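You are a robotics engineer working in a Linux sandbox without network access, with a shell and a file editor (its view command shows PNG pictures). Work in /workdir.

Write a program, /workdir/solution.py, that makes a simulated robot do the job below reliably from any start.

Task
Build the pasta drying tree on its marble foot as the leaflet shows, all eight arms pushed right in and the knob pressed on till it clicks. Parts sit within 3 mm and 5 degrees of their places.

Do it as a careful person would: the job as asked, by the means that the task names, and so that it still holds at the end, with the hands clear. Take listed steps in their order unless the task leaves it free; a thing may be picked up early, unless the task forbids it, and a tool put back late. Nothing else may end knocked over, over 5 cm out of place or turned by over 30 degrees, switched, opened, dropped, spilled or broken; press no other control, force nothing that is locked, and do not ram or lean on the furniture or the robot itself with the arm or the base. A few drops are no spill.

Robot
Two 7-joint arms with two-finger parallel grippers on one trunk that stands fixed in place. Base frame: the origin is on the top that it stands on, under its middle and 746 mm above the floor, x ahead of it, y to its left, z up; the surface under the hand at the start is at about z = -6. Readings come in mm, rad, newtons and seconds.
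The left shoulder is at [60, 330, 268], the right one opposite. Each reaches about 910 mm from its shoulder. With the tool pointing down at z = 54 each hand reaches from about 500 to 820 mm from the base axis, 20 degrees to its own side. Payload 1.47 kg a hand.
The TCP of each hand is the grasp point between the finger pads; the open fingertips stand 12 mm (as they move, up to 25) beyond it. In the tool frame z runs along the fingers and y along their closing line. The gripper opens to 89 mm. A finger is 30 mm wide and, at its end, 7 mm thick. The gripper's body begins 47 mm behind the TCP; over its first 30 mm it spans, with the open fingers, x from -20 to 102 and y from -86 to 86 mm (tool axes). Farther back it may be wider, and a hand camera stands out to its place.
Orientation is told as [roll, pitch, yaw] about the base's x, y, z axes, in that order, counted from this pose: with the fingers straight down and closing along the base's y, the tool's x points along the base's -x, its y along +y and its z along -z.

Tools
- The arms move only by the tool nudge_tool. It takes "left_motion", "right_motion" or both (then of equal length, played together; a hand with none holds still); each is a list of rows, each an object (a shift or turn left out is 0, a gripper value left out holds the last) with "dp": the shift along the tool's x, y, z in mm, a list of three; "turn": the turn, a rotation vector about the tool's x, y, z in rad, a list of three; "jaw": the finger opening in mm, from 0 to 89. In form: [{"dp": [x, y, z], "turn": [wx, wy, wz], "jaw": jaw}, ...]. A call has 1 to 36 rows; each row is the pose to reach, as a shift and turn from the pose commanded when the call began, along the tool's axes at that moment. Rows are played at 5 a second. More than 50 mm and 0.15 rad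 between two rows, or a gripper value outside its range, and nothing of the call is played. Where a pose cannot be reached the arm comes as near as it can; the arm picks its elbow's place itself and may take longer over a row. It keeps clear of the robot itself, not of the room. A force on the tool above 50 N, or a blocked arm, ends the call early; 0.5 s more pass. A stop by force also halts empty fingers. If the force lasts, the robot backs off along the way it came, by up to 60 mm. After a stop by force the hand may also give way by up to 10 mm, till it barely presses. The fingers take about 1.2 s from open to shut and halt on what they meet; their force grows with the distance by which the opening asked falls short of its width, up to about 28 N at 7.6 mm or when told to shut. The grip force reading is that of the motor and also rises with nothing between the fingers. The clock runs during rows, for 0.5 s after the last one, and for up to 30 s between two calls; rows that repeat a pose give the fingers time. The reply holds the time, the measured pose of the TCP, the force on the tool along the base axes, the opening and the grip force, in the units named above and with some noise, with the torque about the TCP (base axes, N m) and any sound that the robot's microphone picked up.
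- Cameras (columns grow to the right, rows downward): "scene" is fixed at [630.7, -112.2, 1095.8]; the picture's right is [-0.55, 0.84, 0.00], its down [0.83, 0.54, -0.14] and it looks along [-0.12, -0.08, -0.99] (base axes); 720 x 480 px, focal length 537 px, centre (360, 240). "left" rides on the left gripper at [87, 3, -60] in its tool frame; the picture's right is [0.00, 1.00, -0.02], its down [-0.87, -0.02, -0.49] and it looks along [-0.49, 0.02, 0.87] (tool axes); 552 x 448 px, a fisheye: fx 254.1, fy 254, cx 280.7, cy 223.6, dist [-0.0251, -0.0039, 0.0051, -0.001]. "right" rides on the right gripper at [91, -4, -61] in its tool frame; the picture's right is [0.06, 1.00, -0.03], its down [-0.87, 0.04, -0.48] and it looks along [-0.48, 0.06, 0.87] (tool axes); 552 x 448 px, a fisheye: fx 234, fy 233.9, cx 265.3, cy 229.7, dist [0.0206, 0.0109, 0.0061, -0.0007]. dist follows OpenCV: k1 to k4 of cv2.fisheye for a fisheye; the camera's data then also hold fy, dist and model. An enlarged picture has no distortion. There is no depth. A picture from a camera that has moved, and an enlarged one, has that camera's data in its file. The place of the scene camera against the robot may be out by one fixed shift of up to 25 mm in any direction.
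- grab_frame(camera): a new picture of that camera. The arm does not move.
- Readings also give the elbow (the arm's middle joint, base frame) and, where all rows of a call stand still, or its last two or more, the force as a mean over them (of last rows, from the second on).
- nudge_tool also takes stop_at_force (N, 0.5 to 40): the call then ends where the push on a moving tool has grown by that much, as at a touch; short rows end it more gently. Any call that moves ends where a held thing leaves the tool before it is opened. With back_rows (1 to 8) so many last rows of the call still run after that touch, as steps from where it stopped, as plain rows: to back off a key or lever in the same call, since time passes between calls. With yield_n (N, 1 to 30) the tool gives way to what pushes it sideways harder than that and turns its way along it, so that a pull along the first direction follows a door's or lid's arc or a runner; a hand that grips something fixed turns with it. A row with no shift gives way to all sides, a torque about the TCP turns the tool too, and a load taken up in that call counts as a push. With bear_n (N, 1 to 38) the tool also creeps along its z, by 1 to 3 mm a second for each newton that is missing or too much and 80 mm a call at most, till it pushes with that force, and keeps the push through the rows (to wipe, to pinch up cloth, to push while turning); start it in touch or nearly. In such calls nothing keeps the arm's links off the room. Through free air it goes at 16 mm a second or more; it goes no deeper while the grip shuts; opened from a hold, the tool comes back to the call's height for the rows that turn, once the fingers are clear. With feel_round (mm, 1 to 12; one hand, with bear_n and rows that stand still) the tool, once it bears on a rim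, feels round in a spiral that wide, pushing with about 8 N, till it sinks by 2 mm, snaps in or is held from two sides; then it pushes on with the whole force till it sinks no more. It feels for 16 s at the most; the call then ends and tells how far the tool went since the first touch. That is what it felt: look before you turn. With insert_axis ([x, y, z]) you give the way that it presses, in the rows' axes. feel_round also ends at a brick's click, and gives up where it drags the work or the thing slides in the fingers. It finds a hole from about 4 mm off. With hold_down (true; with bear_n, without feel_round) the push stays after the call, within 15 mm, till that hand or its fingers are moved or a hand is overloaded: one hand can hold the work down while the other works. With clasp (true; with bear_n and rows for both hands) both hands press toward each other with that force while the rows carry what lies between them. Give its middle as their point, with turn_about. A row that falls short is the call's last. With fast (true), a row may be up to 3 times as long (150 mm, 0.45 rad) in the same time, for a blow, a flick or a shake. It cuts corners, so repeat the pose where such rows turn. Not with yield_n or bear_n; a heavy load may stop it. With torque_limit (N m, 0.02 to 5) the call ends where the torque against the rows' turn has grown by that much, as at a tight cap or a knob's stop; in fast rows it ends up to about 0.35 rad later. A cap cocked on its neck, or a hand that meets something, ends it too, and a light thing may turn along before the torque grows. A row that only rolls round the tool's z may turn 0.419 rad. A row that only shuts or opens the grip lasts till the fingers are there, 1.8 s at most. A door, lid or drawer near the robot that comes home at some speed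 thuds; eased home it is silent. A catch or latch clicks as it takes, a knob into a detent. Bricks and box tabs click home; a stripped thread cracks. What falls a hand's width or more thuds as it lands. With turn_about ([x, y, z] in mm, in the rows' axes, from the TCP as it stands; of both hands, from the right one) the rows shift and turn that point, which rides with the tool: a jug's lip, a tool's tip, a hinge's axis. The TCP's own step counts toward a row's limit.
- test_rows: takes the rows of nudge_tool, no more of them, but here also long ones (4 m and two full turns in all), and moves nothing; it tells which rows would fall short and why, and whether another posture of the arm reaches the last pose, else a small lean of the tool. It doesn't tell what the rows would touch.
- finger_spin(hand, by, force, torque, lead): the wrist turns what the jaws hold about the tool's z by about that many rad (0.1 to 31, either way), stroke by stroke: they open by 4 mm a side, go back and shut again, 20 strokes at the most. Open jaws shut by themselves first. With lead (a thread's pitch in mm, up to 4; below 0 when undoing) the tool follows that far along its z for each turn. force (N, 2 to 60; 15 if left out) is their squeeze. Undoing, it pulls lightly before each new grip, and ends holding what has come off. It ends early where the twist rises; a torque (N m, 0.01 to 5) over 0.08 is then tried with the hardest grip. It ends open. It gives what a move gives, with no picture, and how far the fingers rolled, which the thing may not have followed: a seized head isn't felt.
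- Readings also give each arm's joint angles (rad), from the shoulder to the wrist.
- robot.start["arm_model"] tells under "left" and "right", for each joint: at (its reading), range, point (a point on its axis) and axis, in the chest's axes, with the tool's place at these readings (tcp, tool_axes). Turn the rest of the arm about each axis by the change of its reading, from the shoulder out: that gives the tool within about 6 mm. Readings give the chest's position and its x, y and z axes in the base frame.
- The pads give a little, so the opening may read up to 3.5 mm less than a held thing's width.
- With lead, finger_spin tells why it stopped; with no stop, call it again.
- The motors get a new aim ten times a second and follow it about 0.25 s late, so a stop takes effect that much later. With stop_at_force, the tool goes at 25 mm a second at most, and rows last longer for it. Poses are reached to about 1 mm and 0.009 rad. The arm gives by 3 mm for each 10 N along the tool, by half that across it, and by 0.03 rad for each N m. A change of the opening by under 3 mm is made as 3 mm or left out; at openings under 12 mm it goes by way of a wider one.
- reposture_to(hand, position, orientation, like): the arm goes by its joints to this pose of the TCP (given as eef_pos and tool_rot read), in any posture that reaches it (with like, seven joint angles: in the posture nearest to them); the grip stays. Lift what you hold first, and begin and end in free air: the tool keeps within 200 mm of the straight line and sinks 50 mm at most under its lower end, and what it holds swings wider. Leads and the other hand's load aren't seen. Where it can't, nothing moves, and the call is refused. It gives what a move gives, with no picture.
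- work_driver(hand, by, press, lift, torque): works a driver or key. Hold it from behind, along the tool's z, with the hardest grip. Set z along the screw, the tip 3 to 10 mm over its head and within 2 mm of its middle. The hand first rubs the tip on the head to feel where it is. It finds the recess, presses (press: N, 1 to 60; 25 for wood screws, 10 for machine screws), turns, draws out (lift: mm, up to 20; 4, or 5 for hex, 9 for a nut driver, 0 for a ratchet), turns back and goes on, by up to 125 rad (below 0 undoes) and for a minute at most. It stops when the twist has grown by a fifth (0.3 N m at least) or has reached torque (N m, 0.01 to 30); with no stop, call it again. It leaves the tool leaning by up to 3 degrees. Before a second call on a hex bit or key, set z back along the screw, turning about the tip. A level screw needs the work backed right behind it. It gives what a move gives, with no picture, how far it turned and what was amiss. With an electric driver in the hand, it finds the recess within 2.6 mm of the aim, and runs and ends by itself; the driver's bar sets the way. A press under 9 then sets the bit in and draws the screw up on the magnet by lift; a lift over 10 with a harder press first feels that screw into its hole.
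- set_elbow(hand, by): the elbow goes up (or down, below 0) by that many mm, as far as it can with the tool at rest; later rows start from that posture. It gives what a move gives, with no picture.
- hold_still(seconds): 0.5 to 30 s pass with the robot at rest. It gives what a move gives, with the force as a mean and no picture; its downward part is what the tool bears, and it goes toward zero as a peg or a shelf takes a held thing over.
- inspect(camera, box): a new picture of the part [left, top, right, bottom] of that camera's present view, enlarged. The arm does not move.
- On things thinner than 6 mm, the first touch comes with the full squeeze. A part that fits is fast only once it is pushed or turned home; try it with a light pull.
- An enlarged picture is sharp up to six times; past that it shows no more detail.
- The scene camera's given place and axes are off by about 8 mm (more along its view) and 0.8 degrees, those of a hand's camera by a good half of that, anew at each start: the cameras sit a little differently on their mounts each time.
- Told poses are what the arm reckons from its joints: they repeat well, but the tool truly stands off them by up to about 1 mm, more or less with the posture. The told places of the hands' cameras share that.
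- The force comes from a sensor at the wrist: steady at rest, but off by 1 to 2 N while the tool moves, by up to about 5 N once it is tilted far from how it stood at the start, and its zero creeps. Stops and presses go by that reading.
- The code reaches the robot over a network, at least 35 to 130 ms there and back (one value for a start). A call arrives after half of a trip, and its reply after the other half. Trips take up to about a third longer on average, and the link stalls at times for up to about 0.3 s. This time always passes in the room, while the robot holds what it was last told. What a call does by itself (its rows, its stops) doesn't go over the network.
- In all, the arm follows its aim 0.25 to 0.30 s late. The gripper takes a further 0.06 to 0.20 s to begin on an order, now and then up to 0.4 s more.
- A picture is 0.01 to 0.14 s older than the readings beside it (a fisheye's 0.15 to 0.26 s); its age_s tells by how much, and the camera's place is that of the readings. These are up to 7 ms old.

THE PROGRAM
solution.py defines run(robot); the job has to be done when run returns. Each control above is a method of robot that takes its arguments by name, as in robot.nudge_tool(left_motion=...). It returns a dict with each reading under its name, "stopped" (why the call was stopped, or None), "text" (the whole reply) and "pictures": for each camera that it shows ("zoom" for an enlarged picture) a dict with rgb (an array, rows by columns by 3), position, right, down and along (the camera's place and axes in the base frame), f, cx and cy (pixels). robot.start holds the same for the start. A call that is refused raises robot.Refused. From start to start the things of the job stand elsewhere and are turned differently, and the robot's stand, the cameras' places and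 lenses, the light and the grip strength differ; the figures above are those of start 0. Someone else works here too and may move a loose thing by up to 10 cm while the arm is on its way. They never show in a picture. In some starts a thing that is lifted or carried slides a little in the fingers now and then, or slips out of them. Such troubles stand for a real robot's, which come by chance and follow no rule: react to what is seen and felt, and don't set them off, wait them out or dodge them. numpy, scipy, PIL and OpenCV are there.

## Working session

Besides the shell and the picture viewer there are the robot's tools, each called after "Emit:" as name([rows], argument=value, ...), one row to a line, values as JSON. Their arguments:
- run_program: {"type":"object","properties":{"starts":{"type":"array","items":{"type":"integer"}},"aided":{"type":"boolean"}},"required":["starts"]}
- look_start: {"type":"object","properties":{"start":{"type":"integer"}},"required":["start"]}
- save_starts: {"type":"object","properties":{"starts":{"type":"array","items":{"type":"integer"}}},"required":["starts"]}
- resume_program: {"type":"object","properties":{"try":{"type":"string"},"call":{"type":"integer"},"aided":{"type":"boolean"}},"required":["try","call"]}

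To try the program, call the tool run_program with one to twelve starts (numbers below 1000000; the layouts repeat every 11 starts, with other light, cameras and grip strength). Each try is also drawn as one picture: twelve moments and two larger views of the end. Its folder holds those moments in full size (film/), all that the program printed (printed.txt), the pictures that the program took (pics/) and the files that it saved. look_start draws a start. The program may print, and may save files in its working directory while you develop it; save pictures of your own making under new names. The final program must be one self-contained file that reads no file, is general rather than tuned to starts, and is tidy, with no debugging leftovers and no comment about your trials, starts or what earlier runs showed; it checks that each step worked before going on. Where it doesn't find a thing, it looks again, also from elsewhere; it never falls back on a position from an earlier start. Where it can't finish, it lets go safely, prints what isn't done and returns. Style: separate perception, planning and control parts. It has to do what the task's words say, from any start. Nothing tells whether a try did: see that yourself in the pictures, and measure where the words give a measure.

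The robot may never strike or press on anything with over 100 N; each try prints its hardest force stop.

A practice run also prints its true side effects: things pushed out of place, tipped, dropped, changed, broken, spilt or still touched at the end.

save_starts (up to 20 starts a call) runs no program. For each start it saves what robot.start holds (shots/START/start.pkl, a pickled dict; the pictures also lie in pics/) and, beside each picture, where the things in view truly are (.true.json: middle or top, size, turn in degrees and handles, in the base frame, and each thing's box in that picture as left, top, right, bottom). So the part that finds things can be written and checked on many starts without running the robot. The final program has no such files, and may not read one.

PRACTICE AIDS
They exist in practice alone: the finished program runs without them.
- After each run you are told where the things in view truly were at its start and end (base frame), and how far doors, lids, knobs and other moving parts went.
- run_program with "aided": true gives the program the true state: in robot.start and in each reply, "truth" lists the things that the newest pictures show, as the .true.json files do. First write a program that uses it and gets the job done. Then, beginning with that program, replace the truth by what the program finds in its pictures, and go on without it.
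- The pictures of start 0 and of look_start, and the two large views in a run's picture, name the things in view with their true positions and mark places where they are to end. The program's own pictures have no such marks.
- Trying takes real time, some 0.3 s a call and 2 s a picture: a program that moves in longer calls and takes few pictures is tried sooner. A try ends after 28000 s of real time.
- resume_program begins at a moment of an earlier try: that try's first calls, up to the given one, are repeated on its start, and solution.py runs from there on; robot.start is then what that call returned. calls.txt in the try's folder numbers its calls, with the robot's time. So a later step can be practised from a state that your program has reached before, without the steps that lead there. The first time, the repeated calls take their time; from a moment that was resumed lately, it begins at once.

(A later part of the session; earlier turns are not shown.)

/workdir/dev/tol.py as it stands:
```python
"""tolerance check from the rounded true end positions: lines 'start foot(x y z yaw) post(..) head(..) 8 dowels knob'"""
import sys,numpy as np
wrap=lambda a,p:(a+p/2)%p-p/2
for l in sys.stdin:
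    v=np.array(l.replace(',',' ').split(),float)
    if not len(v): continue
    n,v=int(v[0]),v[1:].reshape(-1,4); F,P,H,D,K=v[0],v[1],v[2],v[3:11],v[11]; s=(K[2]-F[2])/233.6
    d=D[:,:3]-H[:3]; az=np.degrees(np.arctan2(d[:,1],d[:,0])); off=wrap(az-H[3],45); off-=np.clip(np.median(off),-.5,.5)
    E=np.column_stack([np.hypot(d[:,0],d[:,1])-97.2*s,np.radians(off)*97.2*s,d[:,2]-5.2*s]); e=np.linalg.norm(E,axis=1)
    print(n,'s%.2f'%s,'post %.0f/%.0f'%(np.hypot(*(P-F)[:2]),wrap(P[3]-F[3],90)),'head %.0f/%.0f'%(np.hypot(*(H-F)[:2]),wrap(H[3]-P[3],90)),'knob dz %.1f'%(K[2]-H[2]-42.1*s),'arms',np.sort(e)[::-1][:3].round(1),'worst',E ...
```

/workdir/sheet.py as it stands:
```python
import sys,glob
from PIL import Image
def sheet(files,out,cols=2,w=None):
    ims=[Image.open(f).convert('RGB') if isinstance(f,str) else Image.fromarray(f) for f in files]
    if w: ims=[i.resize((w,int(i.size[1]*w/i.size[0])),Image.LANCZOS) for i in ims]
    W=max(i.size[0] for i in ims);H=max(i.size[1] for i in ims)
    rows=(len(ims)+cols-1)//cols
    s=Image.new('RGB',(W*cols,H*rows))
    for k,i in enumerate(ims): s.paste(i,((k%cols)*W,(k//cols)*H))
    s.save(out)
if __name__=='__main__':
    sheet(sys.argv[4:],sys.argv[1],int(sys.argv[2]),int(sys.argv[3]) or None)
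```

Emit:
run_program(starts=[120,121,122,123,124,125,126,127,128,129,130,131], aided=false)

```text
start 120: the program ran to its end; ended at 1480 s after 800 calls; force stops 0; side effects: none; picture: runs/062_start120/film.png
truly, at the start (base frame, mm): marble foot middle [349.0, -126.0, 7.0], turned 162.0 degrees; square post middle [446.0, -14.0, 7.0], turned -92.0 degrees; round head middle [333.0, -391.0, 32.0], turned 139.0 degrees; dowel arm middle [601.0, -298.0, 11.0], turned -155.0 degrees; dowel arm middle [578.0, -265.0, 11.0], turned -155.0 degrees; dowel arm middle [561.0, -228.0, 11.0], turned -155.0 degrees; dowel arm middle [546.0, -183.0, 11.0], turned -163.0 degrees; dowel arm middle [229.0, 46.0, 11.0], turned -163.0 degrees; dowel arm middle [217.0, 85.0, 11.0], turned -163.0 degrees; dowel arm middle [214.0, 126.0, 11.0], turned -163.0 degrees; dowel arm middle [194.0, 162.0, 11.0], turned -163.0 degrees; green knob middle [114.0, -166.0, 8.0], turned -125.0 degrees; leaflet middle [327.0, -605.0, 127.0], turned 142.0 degrees; dowel rest middle [211.0, 104.0, 3.0], turned 107.0 degrees; dowel rest middle [569.0, -246.0, 3.0], turned 115.0 degrees
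truly, at the end (base frame, mm): marble foot middle [352.0, -129.0, 7.0], turned -97.0 degrees; square post middle [352.0, -129.0, 87.0], turned -8.0 degrees; round head middle [352.0, -129.0, 191.0], turned -97.0 degrees; dowel arm middle [278.0, -187.0, 195.0], turned -142.0 degrees; dowel arm middle [409.0, -203.0, 197.0], turned -52.0 degrees; dowel arm middle [294.0, -56.0, 197.0], turned -52.0 degrees; dowel arm middle [259.0, -118.0, 196.0], turned -7.0 degrees; dowel arm middle [444.0, -140.0, 195.0], turned 173.0 degrees; dowel arm middle [363.0, -36.0, 195.0], turned -97.0 degrees; dowel arm middle [341.0, -222.0, 196.0], turned 83.0 degrees; dowel arm middle [425.0, -71.0, 195.0], turned -141.0 degrees; green knob middle [352.0, -129.0, 232.0], turned -96.0 degrees; leaflet middle [327.0, -605.0, 127.0], turned 142.0 degrees; dowel rest middle [569.0, -247.0, 3.0], turned 115.0 degrees

start 121: the program ran to its end; ended at 1445 s after 800 calls; force stops 0; side effects: none; picture: runs/062_start121/film.png
truly, at the start (base frame, mm): marble foot middle [251.0, -212.0, 6.0], turned 47.0 degrees; square post middle [446.0, -97.0, 6.0], turned -110.0 degrees; round head middle [377.0, -333.0, 31.0], turned 96.0 degrees; dowel arm middle [644.0, -261.0, 11.0], turned -110.0 degrees; dowel arm middle [606.0, -247.0, 11.0], turned -110.0 degrees; dowel arm middle [568.0, -234.0, 11.0], turned -110.0 degrees; dowel arm middle [541.0, -230.0, 11.0], turned -110.0 degrees; dowel arm middle [304.0, -15.0, 11.0], turned -125.0 degrees; dowel arm middle [271.0, 8.0, 11.0], turned -125.0 degrees; dowel arm middle [238.0, 31.0, 11.0], turned -125.0 degrees; dowel arm middle [205.0, 54.0, 11.0], turned -125.0 degrees; green knob middle [125.0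, -48.0, 8.0], turned -172.0 degrees; leaflet middle [333.0, -643.0, 129.0], turned 135.0 degrees; dowel rest middle [255.0, 20.0, 2.0], turned 145.0 degrees; dowel rest middle [587.0, -240.0, 2.0], turned 160.0 degrees
truly, at the end (base frame, mm): marble foot middle [350.0, -173.0, 6.0], turned 102.0 degrees; square post middle [350.0, -173.0, 86.0], turned -79.0 degrees; round head middle [350.0, -173.0, 190.0], turned -168.0 degrees; dowel arm middle [299.0, -251.0, 195.0], turned 56.0 degrees; dowel arm middle [441.0, -154.0, 194.0], turned 12.0 degrees; dowel arm middle [428.0, -224.0, 195.0], turned -33.0 degrees; dowel arm middle [401.0, -95.0, 195.0], turned -123.0 degrees; dowel arm middle [331.0, -82.0, 193.0], turned -78.0 degrees; dowel arm middle [259.0, -192.0, 194.0], turned -168.0 degrees; dowel arm middle [369.0, -264.0, 194.0], turned 102.0 degrees; dowel arm middle [272.0, -122.0, 194.0], turned 147.0 degrees; green knob middle [350.0, -173.0, 230.0], turned -111.0 degrees; leaflet middle [333.0, -643.0, 129.0], turned 135.0 degrees; dowel rest middle [586.0, -240.0, 2.0], turned 160.0 degrees
Setback: the fingers shut to 0.0 mm, which is not the knob.
Setback: the knob is not where it was.

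start 122: the program ran to its end; ended at 1740 s after 931 calls; force stops 0; side effects: none; picture: runs/062_start122/film.png
truly, at the start (base frame, mm): marble foot middle [394.0, -92.0, 4.0], turned -12.0 degrees; square post middle [498.0, 45.0, 4.0], turned 29.0 degrees; round head middle [555.0, -356.0, 28.0], turned 164.0 degrees; dowel arm middle [758.0, -275.0, 5.0], turned -145.0 degrees; dowel arm middle [736.0, -242.0, 8.0], turned -145.0 degrees; dowel arm middle [713.0, -209.0, 8.0], turned -145.0 degrees; dowel arm middle [690.0, -176.0, 5.0], turned -145.0 degrees; dowel arm middle [237.0, 22.0, 8.0], turned -127.0 degrees; dowel arm middle [198.0, 47.0, 8.0], turned -120.0 degrees; dowel arm middle [163.0, 67.0, 8.0], turned -120.0 degrees; dowel arm middle [127.0, 87.0, 8.0], turned -120.0 degrees; green knob middle [289.0, -32.0, 5.0], turned 138.0 degrees; leaflet middle [449.0, -616.0, 123.0], turned 140.0 degrees; dowel rest middle [180.0, 57.0, 0.0], turned 150.0 degrees; dowel rest middle [720.0, -227.0, 0.0], turned 102.0 degrees
truly, at the end (base frame, mm): marble foot middle [395.0, -96.0, 4.0], turned -107.0 degrees; square post middle [395.0, -96.0, 83.0], turned 162.0 degrees; round head middle [395.0, -96.0, 188.0], turned 163.0 degrees; dowel arm middle [351.0, -14.0, 193.0], turned 118.0 degrees; dowel arm middle [478.0, -53.0, 192.0], turned 27.0 degrees; dowel arm middle [423.0, -7.0, 192.0], turned 72.0 degrees; dowel arm middle [439.0, -179.0, 193.0], turned -62.0 degrees; dowel arm middle [484.0, -124.0, 192.0], turned -17.0 degrees; dowel arm middle [305.0, -69.0, 191.0], turned -17.0 degrees; dowel arm middle [367.0, -186.0, 192.0], turned 73.0 degrees; dowel arm middle [312.0, -139.0, 192.0], turned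 27.0 degrees; green knob middle [395.0, -96.0, 228.0], turned 44.0 degrees; leaflet middle [449.0, -616.0, 123.0], turned 140.0 degrees
Setback: the fingers met something above the post.
Setback: the post is not where it was.
Setback: the fingers shut to 13.9 mm, which is not the dowel.

start 123: the program ran to its end; ended at 1508 s after 804 calls; force stops 0; side effects: none; picture: runs/062_start123/film.png
truly, at the start (base frame, mm): marble foot middle [366.0, -98.0, 6.0], turned 26.0 degrees; square post middle [376.0, 114.0, 6.0], turned 41.0 degrees; round head middle [484.0, -317.0, 30.0], turned 143.0 degrees; dowel arm middle [678.0, -294.0, 10.0], turned -135.0 degrees; dowel arm middle [664.0, -272.0, 10.0], turned -135.0 degrees; dowel arm middle [623.0, -239.0, 10.0], turned -135.0 degrees; dowel arm middle [595.0, -211.0, 10.0], turned -135.0 degrees; dowel arm middle [224.0, 126.0, 10.0], turned -139.0 degrees; dowel arm middle [198.0, 156.0, 10.0], turned -139.0 degrees; dowel arm middle [172.0, 186.0, 10.0], turned -139.0 degrees; dowel arm middle [138.0, 232.0, 6.0], turned -145.0 degrees; green knob middle [182.0, -158.0, 8.0], turned 26.0 degrees; dowel rest middle [185.0, 171.0, 2.0], turned 131.0 degrees; leaflet middle [335.0, -579.0, 124.0], turned 128.0 degrees; dowel rest middle [636.0, -253.0, 2.0], turned 135.0 degrees
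truly, at the end (base frame, mm): marble foot middle [364.0, -101.0, 6.0], turned 134.0 degrees; square post middle [364.0, -101.0, 84.0], turned -48.0 degrees; round head middle [364.0, -101.0, 185.0], turned -46.0 degrees; dowel arm middle [454.0, -103.0, 189.0], turned -1.0 degrees; dowel arm middle [366.0, -11.0, 189.0], turned 88.0 degrees; dowel arm middle [298.0, -164.0, 189.0], turned -137.0 degrees; dowel arm middle [426.0, -167.0, 188.0], turned -47.0 degrees; dowel arm middle [429.0, -39.0, 188.0], turned -137.0 degrees; dowel arm middle [301.0, -36.0, 189.0], turned -46.0 degrees; dowel arm middle [273.0, -99.0, 190.0], turned -1.0 degrees; dowel arm middle [362.0, -192.0, 188.0], turned 89.0 degrees; green knob middle [364.0, -101.0, 224.0], turned 169.0 degrees; leaflet middle [335.0, -579.0, 124.0], turned 128.0 degrees; dowel rest middle [636.0, -253.0, 2.0], turned 135.0 degrees

start 124: the program ran to its end; ended at 1428 s after 809 calls; force stops 0; side effects: none; picture: runs/062_start124/film.png
truly, at the start (base frame, mm): marble foot middle [165.0, 62.0, 4.0], turned 83.0 degrees; square post middle [379.0, 41.0, 4.0], turned -169.0 degrees; round head middle [48.0, -147.0, 31.0], turned 154.0 degrees; dowel arm middle [274.0, -226.0, 9.0], turned -165.0 degrees; dowel arm middle [258.0, -185.0, 9.0], turned -165.0 degrees; dowel arm middle [247.0, -143.0, 9.0], turned -165.0 degrees; dowel arm middle [235.0, -101.0, 9.0], turned -165.0 degrees; dowel arm middle [295.0, 334.0, 9.0], turned -148.0 degrees; dowel arm middle [273.0, 372.0, 9.0], turned -148.0 degrees; dowel arm middle [250.0, 409.0, 9.0], turned -148.0 degrees; dowel arm middle [227.0, 446.0, 9.0], turned -148.0 degrees; green knob middle [-41.0, 201.0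, 6.0], turned 27.0 degrees; dowel rest middle [252.0, -164.0, 0.0], turned 105.0 degrees; dowel rest middle [261.0, 390.0, 0.0], turned 122.0 degrees
truly, at the end (base frame, mm): marble foot middle [231.0, 63.0, 4.0], turned -50.0 degrees; square post middle [231.0, 62.0, 90.0], turned 39.0 degrees; round head middle [231.0, 62.0, 203.0], turned 40.0 degrees; dowel arm middle [154.0, -2.0, 207.0], turned 39.0 degrees; dowel arm middle [309.0, 127.0, 207.0], turned -141.0 degrees; dowel arm middle [295.0, -16.0, 207.0], turned 129.0 degrees; dowel arm middle [167.0, 140.0, 206.0], turned -51.0 degrees; dowel arm middle [222.0, -38.0, 207.0], turned 85.0 degrees; dowel arm middle [241.0, 163.0, 208.0], turned -95.0 degrees; dowel arm middle [332.0, 53.0, 206.0], turned 175.0 degrees; dowel arm middle [131.0, 72.0, 208.0], turned -6.0 degrees; green knob middle [231.0, 62.0, 246.0], turned 31.0 degrees; dowel rest middle [261.0, 390.0, 0.0], turned 122.0 degrees
Setback: the fingers met something above the knob.

start 125: the program ran to its end; ended at 1460 s after 811 calls; force stops 0; side effects: none; picture: runs/062_start125/film.png
truly, at the start (base frame, mm): marble foot middle [171.0, 89.0, 9.0], turned -89.0 degrees; square post middle [335.0, 194.0, 9.0], turned 178.0 degrees; round head middle [32.0, -130.0, 36.0], turned 96.0 degrees; dowel arm middle [236.0, -218.0, 14.0], turned -169.0 degrees; dowel arm middle [228.0, -174.0, 14.0], turned -169.0 degrees; dowel arm middle [219.0, -130.0, 14.0], turned -169.0 degrees; dowel arm middle [211.0, -87.0, 14.0], turned -169.0 degrees; dowel arm middle [223.0, 359.0, 14.0], turned -167.0 degrees; dowel arm middle [213.0, 403.0, 14.0], turned -167.0 degrees; dowel arm middle [203.0, 446.0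, 14.0], turned -167.0 degrees; dowel arm middle [188.0, 511.0, 9.0], turned -173.0 degrees; green knob middle [-4.0, 190.0, 11.0], turned 62.0 degrees; dowel rest middle [208.0, 424.0, 5.0], turned 103.0 degrees; dowel rest middle [224.0, -152.0, 5.0], turned 101.0 degrees
truly, at the end (base frame, mm): marble foot middle [258.0, 74.0, 9.0], turned 93.0 degrees; square post middle [258.0, 74.0, 97.0], turned -89.0 degrees; round head middle [258.0, 74.0, 212.0], turned 3.0 degrees; dowel arm middle [155.0, 69.0, 216.0], turned 2.0 degrees; dowel arm middle [253.0, 176.0, 215.0], turned -88.0 degrees; dowel arm middle [361.0, 77.0, 216.0], turned -178.0 degrees; dowel arm middle [262.0, -29.0, 215.0], turned -88.0 degrees; dowel arm middle [333.0, 4.0, 216.0], turned 137.0 degrees; dowel arm middle [188.0, -2.0, 216.0], turned 47.0 degrees; dowel arm middle [182.0, 143.0, 216.0], turned -42.0 degrees; dowel arm middle [328.0, 149.0, 218.0], turned -133.0 degrees; green knob middle [258.0, 74.0, 256.0], turned 116.0 degrees; dowel rest middle [208.0, 424.0, 5.0], turned 103.0 degrees

start 126: the program ran to its end; ended at 1385 s after 777 calls; force stops 0; side effects: none; picture: runs/062_start126/film.png
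truly, at the start (base frame, mm): marble foot middle [325.0, -178.0, 7.0], turned -81.0 degrees; square post middle [487.0, 33.0, 7.0], turned 134.0 degrees; round head middle [458.0, -310.0, 31.0], turned 140.0 degrees; dowel arm middle [638.0, -278.0, 11.0], turned -143.0 degrees; dowel arm middle [615.0, -247.0, 11.0], turned -143.0 degrees; dowel arm middle [591.0, -215.0, 11.0], turned -143.0 degrees; dowel arm middle [567.0, -184.0, 11.0], turned -143.0 degrees; dowel arm middle [290.0, 134.0, 11.0], turned -177.0 degrees; dowel arm middle [288.0, 173.0, 11.0], turned -177.0 degrees; dowel arm middle [286.0, 213.0, 11.0], turned -177.0 degrees; dowel arm middle [284.0, 252.0, 11.0], turned -177.0 degrees; green knob middle [177.0, -3.0, 8.0], turned -78.0 degrees; dowel rest middle [287.0, 193.0, 3.0], turned 93.0 degrees; leaflet middle [309.0, -545.0, 119.0], turned 124.0 degrees; dowel rest middle [603.0, -231.0, 3.0], turned 127.0 degrees
truly, at the end (base frame, mm): marble foot middle [345.0, -155.0, 7.0], turned -104.0 degrees; square post middle [345.0, -155.0, 84.0], turned 165.0 degrees; round head middle [345.0, -155.0, 186.0], turned 166.0 degrees; dowel arm middle [267.0, -203.0, 192.0], turned -149.0 degrees; dowel arm middle [257.0, -133.0, 191.0], turned 166.0 degrees; dowel arm middle [323.0, -244.0, 191.0], turned -104.0 degrees; dowel arm middle [367.0, -67.0, 189.0], turned -104.0 degrees; dowel arm middle [434.0, -177.0, 191.0], turned 166.0 degrees; dowel arm middle [393.0, -233.0, 191.0], turned 122.0 degrees; dowel arm middle [423.0, -108.0, 192.0], turned -149.0 degrees; dowel arm middle [298.0, -77.0, 193.0], turned -59.0 degrees; green knob middle [345.0, -155.0, 226.0], turned -110.0 degrees; leaflet middle [309.0, -545.0, 119.0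], turned 124.0 degrees; dowel rest middle [603.0, -231.0, 3.0], turned 127.0 degrees; dowel rest middle [287.0, 193.0, 3.0], turned 93.0 degrees

start 127: the program ran to its end; ended at 1373 s after 832 calls; force stops 0; side effects: none; picture: runs/062_start127/film.png
truly, at the start (base frame, mm): marble foot middle [417.0, -119.0, 5.0], turned 138.0 degrees; square post middle [525.0, 19.0, 5.0], turned 55.0 degrees; round head middle [462.0, -355.0, 31.0], turned 33.0 degrees; dowel arm middle [683.0, -231.0, 9.0], turned -118.0 degrees; dowel arm middle [646.0, -211.0, 9.0], turned -118.0 degrees; dowel arm middle [608.0, -191.0, 9.0], turned -118.0 degrees; dowel arm middle [571.0, -171.0, 9.0], turned -118.0 degrees; dowel arm middle [274.0, 6.0, 9.0], turned -167.0 degrees; dowel arm middle [265.0, 47.0, 9.0], turned -167.0 degrees; dowel arm middle [255.0, 88.0, 9.0], turned -167.0 degrees; dowel arm middle [245.0, 130.0, 9.0], turned -167.0 degrees; green knob middle [172.0, -132.0, 6.0], turned 43.0 degrees; dowel rest middle [260.0, 68.0, 0.0], turned 103.0 degrees; leaflet middle [298.0, -510.0, 115.0], turned 138.0 degrees; dowel rest middle [627.0, -201.0, 0.0], turned 152.0 degrees
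truly, at the end (base frame, mm): marble foot middle [395.0, -105.0, 5.0], turned -166.0 degrees; square post middle [395.0, -105.0, 89.0], turned -78.0 degrees; round head middle [395.0, -105.0, 199.0], turned 104.0 degrees; dowel arm middle [344.0, -189.0, 205.0], turned -122.0 degrees; dowel arm middle [447.0, -21.0, 204.0], turned 58.0 degrees; dowel arm middle [491.0, -82.0, 202.0], turned 14.0 degrees; dowel arm middle [372.0, -10.0, 202.0], turned -76.0 degrees; dowel arm middle [300.0, -128.0, 203.0], turned -167.0 degrees; dowel arm middle [418.0, -201.0, 203.0], turned 103.0 degrees; dowel arm middle [480.0, -156.0, 203.0], turned 149.0 degrees; dowel arm middle [311.0, -54.0, 203.0], turned -31.0 degrees; green knob middle [395.0, -105.0, 241.0], turned -16.0 degrees; leaflet middle [298.0, -510.0, 115.0], turned 138.0 degrees; dowel rest middle [627.0, -201.0, 0.0], turned 152.0 degrees
Setback: the fingers shut to 18.0 mm, which is not the dowel.
Setback: the dowel is not where it was.

start 128: the program ran to its end; ended at 1422 s after 796 calls; force stops 0; side effects: none; picture: runs/062_start128/film.png
truly, at the start (base frame, mm): marble foot middle [431.0, -69.0, 9.0], turned 162.0 degrees; square post middle [520.0, 50.0, 9.0], turned 47.0 degrees; round head middle [416.0, -339.0, 34.0], turned -69.0 degrees; dowel arm middle [681.0, -183.0, 13.0], turned -128.0 degrees; dowel arm middle [649.0, -158.0, 13.0], turned -128.0 degrees; dowel arm middle [618.0, -134.0, 13.0], turned -128.0 degrees; dowel arm middle [587.0, -109.0, 13.0], turned -128.0 degrees; dowel arm middle [225.0, 162.0, 11.0], turned -96.0 degrees; dowel arm middle [186.0, 167.0, 13.0], turned -96.0 degrees; dowel arm middle [146.0, 171.0, 13.0], turned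 -96.0 degrees; dowel arm middle [107.0, 175.0, 10.0], turned -96.0 degrees; green knob middle [203.0, -2.0, 11.0], turned 63.0 degrees; leaflet middle [316.0, -494.0, 128.0], turned 138.0 degrees; dowel rest middle [634.0, -146.0, 5.0], turned 142.0 degrees; dowel rest middle [165.0, 165.0, 5.0], turned 152.0 degrees
truly, at the end (base frame, mm): marble foot middle [430.0, -70.0, 9.0], turned -179.0 degrees; square post middle [431.0, -70.0, 88.0], turned -91.0 degrees; round head middle [430.0, -70.0, 191.0], turned 0.0 degrees; dowel arm middle [495.0, -4.0, 194.0], turned 46.0 degrees; dowel arm middle [496.0, -135.0, 197.0], turned -45.0 degrees; dowel arm middle [523.0, -70.0, 195.0], turned 0.0 degrees; dowel arm middle [430.0, -162.0, 194.0], turned 90.0 degrees; dowel arm middle [430.0, 22.0, 194.0], turned 90.0 degrees; dowel arm middle [338.0, -71.0, 196.0], turned -180.0 degrees; dowel arm middle [365.0, -5.0, 195.0], turned 135.0 degrees; dowel arm middle [366.0, -136.0, 196.0], turned -135.0 degrees; green knob middle [430.0, -70.0, 231.0], turned 5.0 degrees; leaflet middle [316.0, -494.0, 128.0], turned 138.0 degrees

start 129: the program ran to its end; ended at 1421 s after 807 calls; force stops 0; side effects: none; picture: runs/062_start129/film.png
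truly, at the start (base frame, mm): marble foot middle [158.0, 18.0, 5.0], turned 85.0 degrees; square post middle [325.0, 115.0, 5.0], turned 158.0 degrees; round head middle [85.0, -130.0, 31.0], turned -32.0 degrees; dowel arm middle [208.0, -333.0, 9.0], turned 144.0 degrees; dowel arm middle [233.0, -299.0, 9.0], turned 144.0 degrees; dowel arm middle [258.0, -265.0, 9.0], turned 144.0 degrees; dowel arm middle [283.0, -232.0, 9.0], turned 144.0 degrees; dowel arm middle [363.0, 278.0, 9.0], turned -162.0 degrees; dowel arm middle [350.0, 318.0, 9.0], turned -162.0 degrees; dowel arm middle [338.0, 358.0, 9.0], turned -162.0 degrees; dowel arm middle [325.0, 398.0, 9.0], turned -162.0 degrees; green knob middle [195.0, 220.0, 6.0], turned -131.0 degrees; dowel rest middle [245.0, -282.0, 1.0], turned 54.0 degrees; dowel rest middle [344.0, 338.0, 1.0], turned 108.0 degrees
truly, at the end (base frame, mm): marble foot middle [237.0, 26.0, 5.0], turned 67.0 degrees; square post middle [237.0, 26.0, 88.0], turned 155.0 degrees; round head middle [237.0, 26.0, 196.0], turned -113.0 degrees; dowel arm middle [147.0, -9.0, 202.0], turned 21.0 degrees; dowel arm middle [273.0, -64.0, 201.0], turned 112.0 degrees; dowel arm middle [328.0, 62.0, 201.0], turned -159.0 degrees; dowel arm middle [326.0, -12.0, 201.0], turned -23.0 degrees; dowel arm middle [199.0, -63.0, 199.0], turned -113.0 degrees; dowel arm middle [276.0, 115.0, 201.0], turned -114.0 degrees; dowel arm middle [148.0, 65.0, 201.0], turned -24.0 degrees; dowel arm middle [201.0, 116.0, 201.0], turned -68.0 degrees; green knob middle [237.0, 26.0, 238.0], turned -107.0 degrees; dowel rest middle [344.0, 338.0, 1.0], turned 108.0 degrees; dowel rest middle [246.0, -282.0, 1.0], turned 53.0 degrees
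Setback: no grip on the dowel holds up to a close look.

start 130: the program ran to its end; ended at 1462 s after 817 calls; force stops 0; side effects: none; picture: runs/062_start130/film.png
truly, at the start (base frame, mm): marble foot middle [295.0, -41.0, 5.0], turned 132.0 degrees; square post middle [425.0, 112.0, 5.0], turned 41.0 degrees; round head middle [463.0, -261.0, 32.0], turned -115.0 degrees; dowel arm middle [701.0, -190.0, 10.0], turned -138.0 degrees; dowel arm middle [671.0, -158.0, 10.0], turned -138.0 degrees; dowel arm middle [642.0, -125.0, 10.0], turned -138.0 degrees; dowel arm middle [612.0, -93.0, 10.0], turned -138.0 degrees; dowel arm middle [235.0, 181.0, 10.0], turned -172.0 degrees; dowel arm middle [229.0, 224.0, 10.0], turned -172.0 degrees; dowel arm middle [222.0, 268.0, 10.0], turned -172.0 degrees; dowel arm middle [210.0, 336.0, 5.0], turned -163.0 degrees; green knob middle [112.0, 37.0, 7.0], turned 105.0 degrees; dowel rest middle [225.0, 246.0, 1.0], turned 98.0 degrees; leaflet middle [342.0, -484.0, 125.0], turned 142.0 degrees
truly, at the end (base frame, mm): marble foot middle [285.0, -31.0, 5.0], turned 41.0 degrees; square post middle [285.0, -31.0, 92.0], turned 129.0 degrees; round head middle [285.0, -31.0, 206.0], turned -139.0 degrees; dowel arm middle [277.0, -132.0, 212.0], turned -95.0 degrees; dowel arm middle [293.0, 71.0, 211.0], turned 86.0 degrees; dowel arm middle [387.0, -38.0, 211.0], turned -4.0 degrees; dowel arm middle [218.0, 47.0, 210.0], turned 131.0 degrees; dowel arm middle [352.0, -108.0, 211.0], turned 130.0 degrees; dowel arm middle [208.0, -97.0, 210.0], turned 40.0 degrees; dowel arm middle [363.0, 36.0, 210.0], turned -140.0 degrees; dowel arm middle [183.0, -23.0, 211.0], turned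 -5.0 degrees; green knob middle [285.0, -31.0, 250.0], turned 125.0 degrees; leaflet middle [342.0, -484.0, 125.0], turned 142.0 degrees; dowel rest middle [225.0, 246.0, 1.0], turned 98.0 degrees
Setback: the fingers shut to 0.0 mm, which is not the knob.
Setback: the knob is not where it was.

start 131: the program ran to its end; ended at 1328 s after 767 calls; force stops 0; side effects: none; picture: runs/062_start131/film.png
truly, at the start (base frame, mm): marble foot middle [349.0, -126.0, 7.0], turned 162.0 degrees; square post middle [446.0, -14.0, 7.0], turned -92.0 degrees; round head middle [333.0, -391.0, 32.0], turned 139.0 degrees; dowel arm middle [601.0, -298.0, 11.0], turned -155.0 degrees; dowel arm middle [578.0, -265.0, 11.0], turned -155.0 degrees; dowel arm middle [561.0, -228.0, 11.0], turned -155.0 degrees; dowel arm middle [546.0, -183.0, 11.0], turned -163.0 degrees; dowel arm middle [229.0, 46.0, 11.0], turned -163.0 degrees; dowel arm middle [217.0, 85.0, 11.0], turned -163.0 degrees; dowel arm middle [214.0, 126.0, 11.0], turned -163.0 degrees; dowel arm middle [194.0, 162.0, 11.0], turned -163.0 degrees; green knob middle [114.0, -166.0, 8.0], turned -125.0 degrees; dowel rest middle [211.0, 104.0, 3.0], turned 107.0 degrees; leaflet middle [327.0, -605.0, 127.0], turned 142.0 degrees; dowel rest middle [569.0, -246.0, 3.0], turned 115.0 degrees
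truly, at the end (base frame, mm): marble foot middle [354.0, -129.0, 7.0], turned 80.0 degrees; square post middle [354.0, -129.0, 87.0], turned 169.0 degrees; round head middle [354.0, -129.0, 191.0], turned 80.0 degrees; dowel arm middle [408.0, -206.0, 197.0], turned 125.0 degrees; dowel arm middle [278.0, -183.0, 196.0], turned 35.0 degrees; dowel arm middle [338.0, -221.0, 196.0], turned 80.0 degrees; dowel arm middle [446.0, -145.0, 195.0], turned 170.0 degrees; dowel arm middle [262.0, -114.0, 196.0], turned -10.0 degrees; dowel arm middle [369.0, -37.0, 196.0], turned -99.0 degrees; dowel arm middle [430.0, -75.0, 196.0], turned -145.0 degrees; dowel arm middle [300.0, -53.0, 196.0], turned -55.0 degrees; green knob middle [354.0, -129.0, 232.0], turned 15.0 degrees; leaflet middle [327.0, -605.0, 127.0], turned 142.0 degrees; dowel rest middle [567.0, -246.0, 3.0], turned 114.0 degrees
```

```bash
cd /workdir && python3 dev/tol.py <<'E'
120 352 -129 7 -97  352 -129 87 -8  352 -129 191 -97  278 -187 195 -142  409 -203 197 -52  294 -56 197 -52  259 -118 196 -7  444 -140 195 173  363 -36 195 -97  341 -222 196 83  425 -71 195 -141  352 -129 232 -96
121 350 -173 6 102  350 -173 86 -79  350 -173 190 -168  299 -251 195 56  441 -154 194 12  428 -224 195 -33  401 -95 195 -123  331 -82 193 -78  259 -192 194 -168  369 -264 194 102  272 -122 194 147  350 -173 230 -111
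122 395 -96 4 -107  395 -96 83 162  395 -96 188 163  351 -14 193 118  478 -53 192 27  423 -7 192 72  439 -179 193 -62  484 -124 192 -17  305 -69 191 -17  367 -186 192 73  312 -139 192 27  395 -96 228 44
123 364 -101 6 134  364 -101 84 -48  364 -101 185 -46  454 -103 189 -1  366 -11 189 88  298 -164 189 -137  426 -167 188 -47  429 -39 188 -137  301 -36 189 -46  273 -99 190 -1  362 -192 188 89  364 -101 224 169
124 231 63 4 -50  231 62 90 39  231 62 203 40  154 -2 207 39  309 127 207 -141  295 -16 207 129  167 140 206 -51  222 -38 207 85  241 163 208 -95  332 53 206 175  131 72 208 -6  231 62 246 31
125 258 74 9 93  258 74 97 -89  258 74 212 3  155 69 216 2  253 176 215 -88  361 77 216 -178  262 -29 215 -88  333 4 216 137  188 -2 216 47  182 143 216 -42  328 149 218 -133  258 74 256 116
126 345 -155 7 -104  345 -155 84 165  345 -155 186 166  267 -203 192 -149  257 -133 191 166  323 -244 191 -104  367 -67 189 -104  434 -177 191 166  393 -233 191 122  423 -108 192 -149  298 -77 193 -59  345 -155 226 -110
127 395 -105 5 -166  395 -105 89 -78  395 -105 199 104  344 -189 205 -122  447 -21 204 58  491 -82 202 14  372 -10 202 -76  300 -128 203 -167  418 -201 203 103  480 -156 203 149  311 -54 203 -31  395 -105 241 -16
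128 430 -70 9 -179  431 -70 88 -91  430 -70 191 0  495 -4 194 46  496 -135 197 -45  523 -70 195 0  430 -162 194 90  430 22 194 90  338 -71 196 -180  365 -5 195 135  366 -136 196 -135  430 -70 231 5
129 237 26 5 67  237 26 88 155  237 26 196 -113  147 -9 202 21  273 -64 201 112  328 62 201 -159  326 -12 201 -23  199 -63 199 -113  276 115 201 -114  148 65 201 -24  201 116 201 -68  237 26 238 -107
130 285 -31 5 41  285 -31 92 129  285 -31 206 -139  277 -132 212 -95  293 71 211 86  387 -38 211 -4  218 47 210 131  352 -108 211 130  208 -97 210 40  363 36 210 -140  183 -23 211 -5  285 -31 250 125
131 354 -129 7 80  354 -129 87 169  354 -129 191 80  408 -206 197 125  278 -183 196 35  338 -221 196 80  446 -145 195 170  262 -114 196 -10  369 -37 196 -99  430 -75 196 -145  300 -53 196 -55  354 -129 232 15
E
for d in runs/062_*; do echo "== $d: $(cat $d/printed.txt | tr '\n' '|')"; done; ls runs/062_start120 runs/062_start120/film; tail -12 runs/062_start120/calls.txt | cut -c1-220; grep -il click runs/062_*/calls.txt | wc -l
```

```text
120 s0.96 post 0/-1 head 0/1 knob dz 0.4 arms [1.5 1.4 1.1] worst [-0.2 -1.1  1. ] yaw 1.0 dz -1.0 1.0
121 s0.96 post 0/-1 head 0/1 knob dz -0.4 arms [2. 1. 1.] worst [-0.2 -0.  -2. ] yaw 1.0 dz -2.0 0.0
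122 s0.96 post 0/-1 head 0/1 knob dz -0.4 arms [2.4 1.4 1.1] worst [ 0.8  1.1 -2. ] yaw 1.0 dz -2.0 0.0
123 s0.93 post 0/-2 head 0/2 knob dz -0.3 arms [2.1 2.  1.9] worst [-0.9 -0.1 -1.9] yaw 1.0 dz -1.9 0.1
124 s1.04 post 1/-1 head 1/1 knob dz -0.6 arms [2.6 2.4 1.7] worst [ 0.7  0.6 -2.4] yaw 1.0 dz -2.4 -0.4
125 s1.06 post 0/-2 head 0/2 knob dz -0.5 arms [2.6 2.6 2.1] worst [-0.7  0.5 -2.5] yaw 1.0 dz -2.5 0.5
126 s0.94 post 0/-1 head 0/1 knob dz 0.5 arms [2.1 1.9 1.5] worst [-0.1 -0.   2.1] yaw 1.0 dz -1.9 2.1
127 s1.01 post 0/-2 head 0/2 knob dz -0.5 arms [2.3 2.3 1.7] worst [ 0.5 -0.2 -2.3] yaw 1.0 dz -2.3 0.7
128 s0.95 post 1/-2 head 0/1 knob dz -0.0 arms [2. 2. 2.] worst [-0.4 -0.4 -1.9] yaw 1.0 dz -1.9 1.1
129 s1.00 post 0/-2 head 0/2 knob dz 0.0 arms [2.2 1.2 0.9] worst [-0.2  0.3 -2.2] yaw 1.0 dz -2.2 0.8
130 s1.05 post 0/-2 head 0/2 knob dz -0.2 arms [1.7 1.7 1.5] worst [ 0.9  0.1 -1.5] yaw 1.0 dz -1.5 0.5
131 s0.96 post 0/-1 head 0/1 knob dz 0.4 arms [1.2 1.1 0.7] worst [ 0.4 -0.6  1. ] yaw 1.0 dz -1.0 1.0
== runs/062_start120: 
== runs/062_start121: Setback: the fingers shut to 0.0 mm, which is not the knob.|Setback: the knob is not where it was.|
== runs/062_start122: Setback: the fingers met something above the post.|Setback: the post is not where it was.|Setback: the fingers shut to 13.9 mm, which is not the dowel.|
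== runs/062_start123: 
== runs/062_start124: Setback: the fingers met something above the knob.|
== runs/062_start125: 
== runs/062_start126: 
== runs/062_start127: Setback: the fingers shut to 18.0 mm, which is not the dowel.|Setback: the dowel is not where it was.|
== runs/062_start128: 
== runs/062_start129: Setback: no grip on the dowel holds up to a close look.|
== runs/062_start130: Setback: the fingers shut to 0.0 mm, which is not the knob.|Setback: the knob is not where it was.|
== runs/062_start131: 
runs/062_start120:
calls.txt
film
film.png
pics
printed.txt
solution.py

runs/062_start120/film:
00_0s.png
01_48s.png
02_99s.png
03_139s.png
04_229s.png
05_358s.png
06_547s.png
07_709s.png
08_874s.png
09_1023s.png
10_1263s.png
11_1480s.png
789 1453.6 s nudge_tool
790 1456.2 s nudge_tool
791 1457.7 s reposture_to
792 1459.8 s nudge_tool
793 1465.3 s nudge_tool
794 1467.2 s nudge_tool
795 1469.2 s nudge_tool
796 1473.3 s nudge_tool
797 1475.0 s nudge_tool
798 1476.6 s nudge_tool
799 1478.3 s nudge_tool
800 1480.1 s reposture_to
0
```

View /workdir/runs/062_start122/film.png

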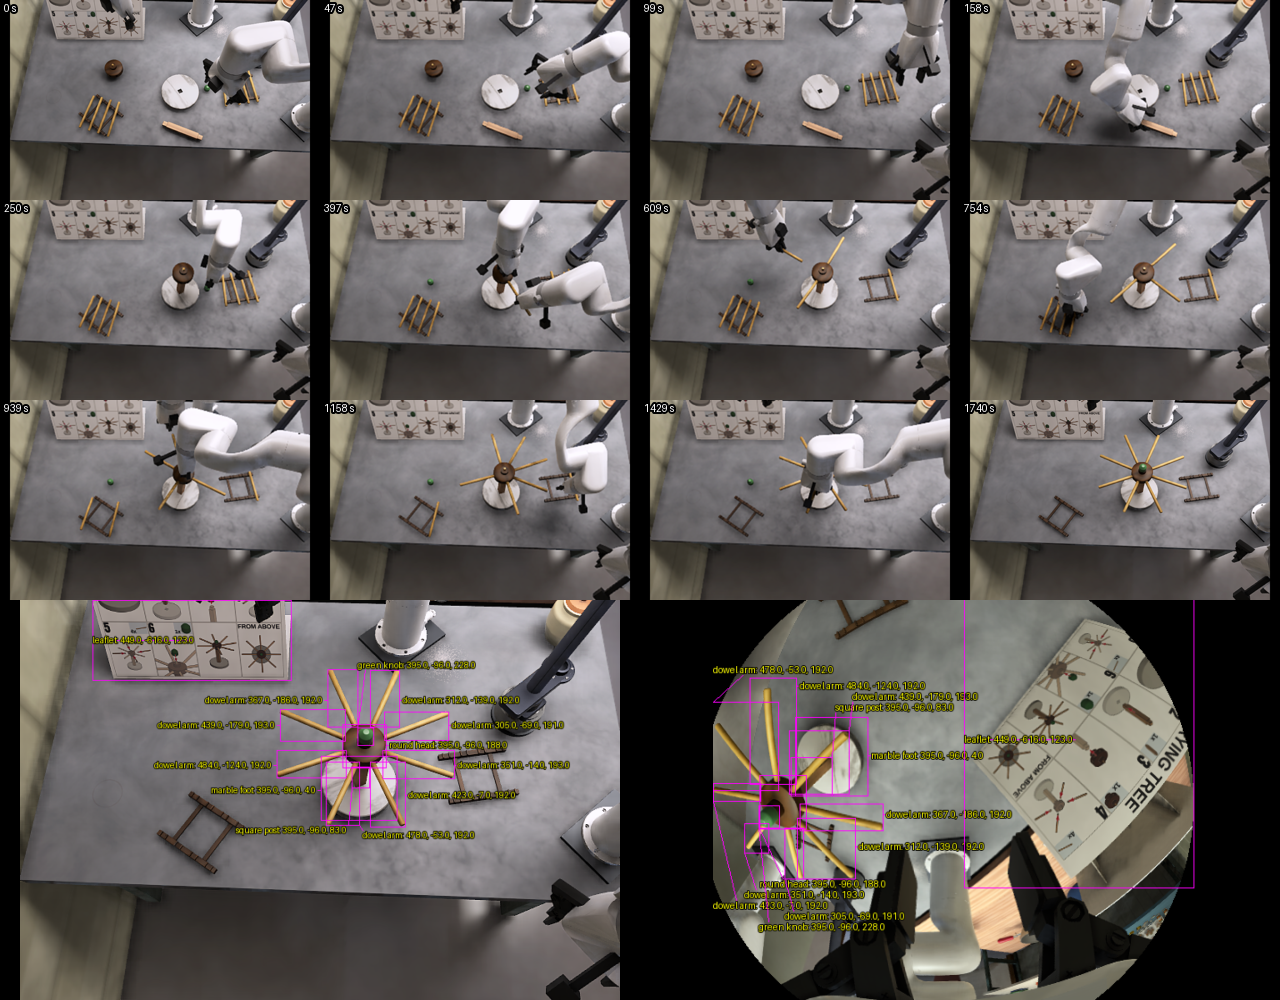

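```bash
cd /workdir && python3 sheet.py pics/ends062.png 4 480 runs/062_start*/film/11_*.png; cmp solution.py runs/062_start120/solution.py && echo "same as the tried one"; grep -nE "open\(|pickle|truth|imwrite|\.save\(|np\.load|TODO|debug|start [0-9]|run [0-9]|trial" solution.py; grep -nE "^(import|from) " solution.py; grep -n "print(" solution.py; awk 'length>120' solution.py | wc -l; python3 -m pyflakes solution.py 2>&1 | head; sed -n '/def set_knob/,$p' solution.py
```

```text
same as the tried one
1054:    def is_open(self, choice, jaw, rods, tries=None):
1365:        return next((pin for pin in pins[:2] if planner.is_open(pin, 0, rods, 20)), Choice(-np.inf))
1380:            return choice.mark > 100 and self.planner.is_open(choice, PEEPING, self.planner.parked(OTHER[choice.hand]))
5:import itertools
6:from contextlib import contextmanager, suppress
7:from dataclasses import dataclass, replace
8:from functools import cached_property, partial
10:import cv2
11:import numpy as np
12:from scipy.ndimage import map_coordinates
13:from scipy.optimize import least_squares
14:from scipy.spatial import ConvexHull, KDTree
15:from scipy.spatial.transform import Rotation
2411:                print(f"Setback: {trouble}.")
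2434:        print("Not done:", ", ".join(name for name, _ in steps))
0
python3.13: No module named pyflakes
    def set_knob(self):
        rig, world = self.rig, self.world
        if self.knob_sits or self.landed("knob", pose(world.on_axis(world.head, NECK_TOP + 2))) is not None:
            return
        choice, home = self.bring("knob")
        hand = choice.hand
        self.see_head(hand)
        home = shifted(home, world.on_axis(world.head, NECK_TOP) - origin(home))
        for offset in PECKS @ choice.poses[0][:3, :3].T:
            self.check_hold()
            if self.lower(shifted(home, offset), 0, (PEG_TOP - NECK_TOP) * world.scale, 4) < 7:
                break
            rig.reach(hand, shifted(rig.aim[hand], UP * 20), step=10)
        else:
            raise Setback("the knob won't go onto its peg")
        self.knob_sits, self.knob_clicked = True, rig.heard("snap", "click")
        self.let_go(hand, OPENING["knob"], shifted(rig.aim[hand], UP * 45))

    def press_knob(self):
        """Presses on the knob with the shut fingertips, harder and harder, till it has clicked."""
        rig = self.rig
        choice = self.tactics.from_above(NECK_TOP + KNOB_HEIGHT, 0, rig.postures())
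        hand, top = self.begin(choice, "press the knob", jaw=0), choice.poses[1]
        rig.reach(hand, shifted(top, UP * 10), step=10)
        idle, sink = rig.force(hand), 12
        for _ in range(12):
            astray = (origin(top) - origin(rig.pose(hand))) * [1, 1, 0]
            rig.move(hand, shifted(rig.aim[hand], astray - UP * sink), step=3, free=False)
            force = (rig.force(hand) - idle)[2]
            self.knob_clicked |= rig.heard("snap", "click")
            if force > (20 if self.knob_clicked else SEATING_FORCE):
                break
            sink = np.clip((SEATING_FORCE + 3 - force) / 3, 1, 4)
        rig.reach(hand, choice.poses[0], step=10)
        if not self.knob_clicked:
            raise Setback("the knob has not clicked")

    def square_head(self):
        """Turns the head to the middle of the play that the post has in it and in the foot."""
        rig = self.rig
        choice = self.tactics.from_above(DISC_TOP + 2, OPENING["head"], rig.postures())
        hand = self.begin(choice, "turn the head", jaw=OPENING["head"])
        self.grasp(hand, "head", choice.poses[1])
        start = rig.aim[hand]
        stops = self.feel_play(hand, PIVOT_TORQUE / 2)
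        rig.move(hand, turned(start, origin(self.world.head), np.mean(stops)), step=2, free=False)
        self.let_go(hand, OPENING["head"], shifted(rig.aim[hand], UP * 65))

    def clear_hands(self):
        for hand in OTHER:
            self.park(hand)

    # ---- setbacks

    def draw_back(self):
        """Empty hands let go of what they steady, and both hands rise."""
        rig = self.rig
        if self.load:
            with suppress(Setback):
                self.check_load()
        for hand in OTHER:
            if not self.carried(hand) and 3 < rig.opening(hand) < 80 and rig.reading[f"{hand}_grasp_force"] > 8:
                rig.grip(hand, rig.opening(hand) + 9)
            if rig.pose(hand)[2, 3] < HEADROOM:
                rig.move(hand, shifted(rig.aim[hand], UP * 25), backed(shifted(rig.aim[hand], UP * 25), 35), step=10)

    def attempt(self, step, tries=24):
        """Tries a step till it has worked. A fit or a plan that comes to nothing counts as a setback, too."""
        for count in range(1, tries + 1):
            try:
                if count > 1:
                    self.draw_back()
                if self.tree_missed:
                    self.tree_missed = False
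                    self.find_tree()
                if self.load and count % 3 == 0:
                    self.put_down()
                step()
                return True
            except (Setback, ArithmeticError, LookupError, ValueError, cv2.error) as trouble:
                print(f"Setback: {trouble}.")
        return False

    def steps(self):
        return ([("raising the hands", self.get_ready), ("finding the foot", self.measure_foot),
                 ("finding the parts", self.find_parts), ("the post", self.set_post), ("the head", self.set_head),
                 ("laying the knob ready", self.free_knob)]
                + [(f"arm {count}", partial(self.fit_arm, count)) for count in range(1, 9)]
                + [("setting the arms straight", self.true_arms), ("the knob", self.set_knob),
                   ("pressing the knob on", self.press_knob), ("squaring the head", self.square_head)])

    def leave(self):
        if self.load:
            self.put_down()
        self.clear_hands()


def run(robot):
    job = Job(robot)
    steps = job.steps()
    while steps and job.attempt(steps[0][1]):
        steps.pop(0)
    if steps:
        print("Not done:", ", ".join(name for name, _ in steps))
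        job.attempt(job.draw_back)
    job.attempt(job.leave)
```

View /workdir/pics/ends062.png

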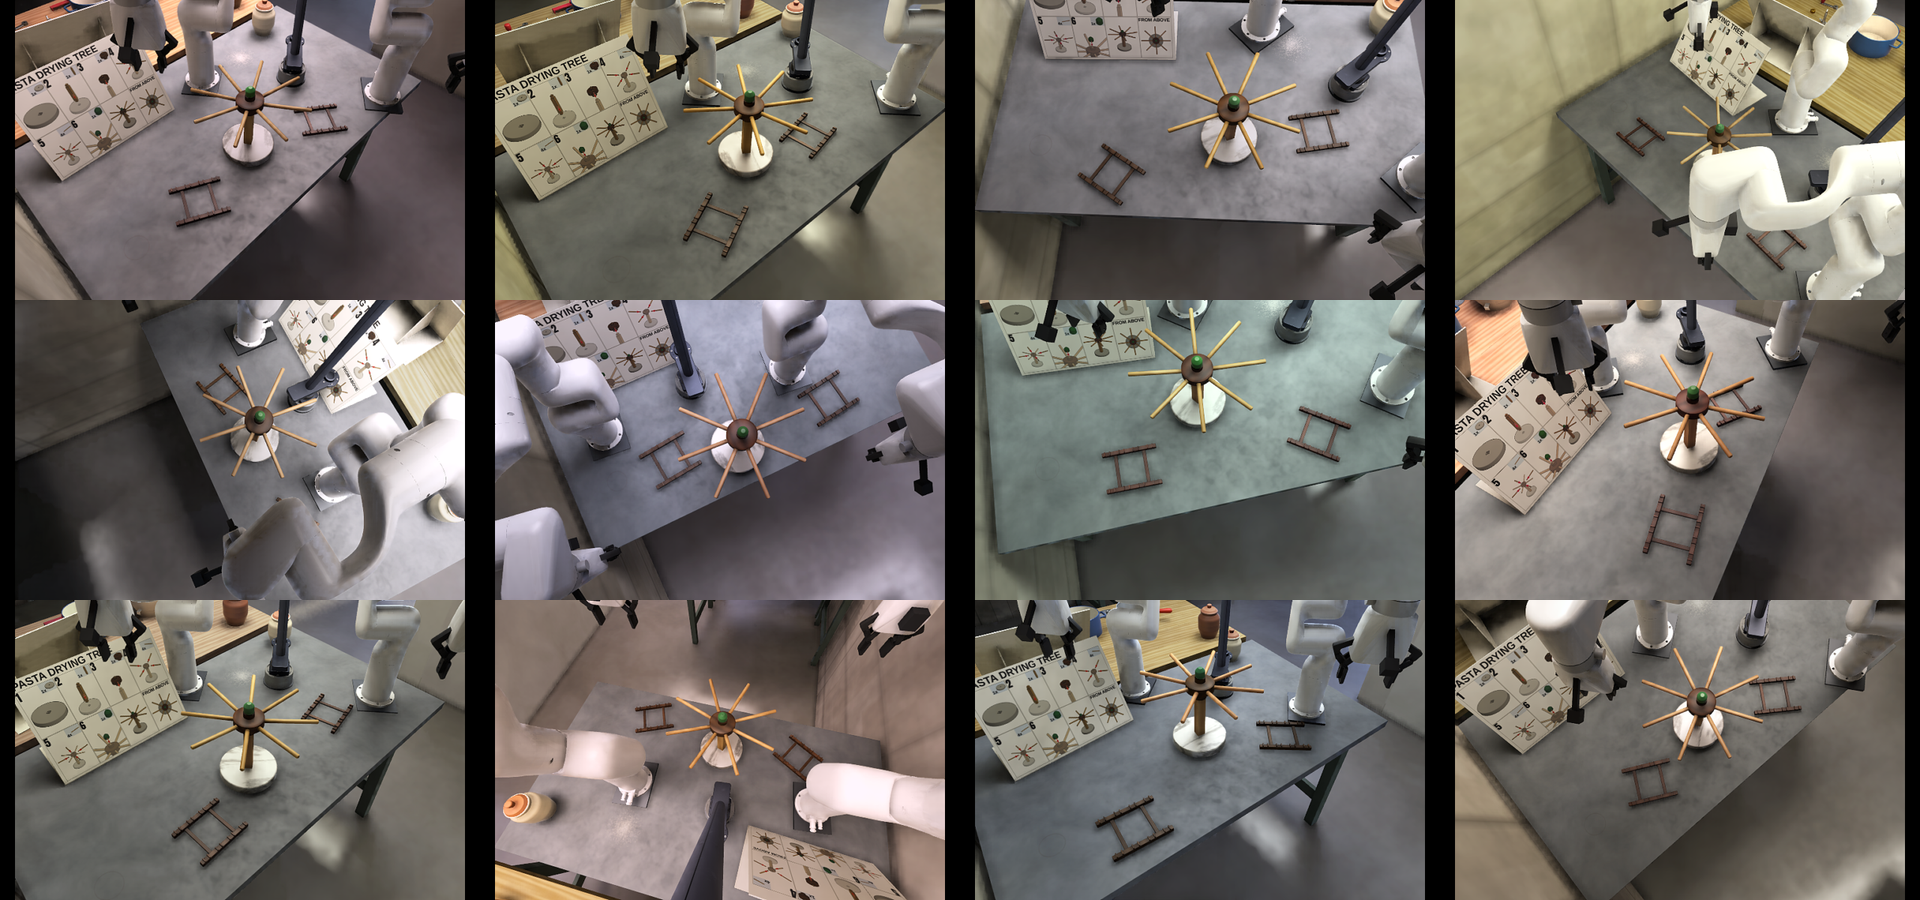

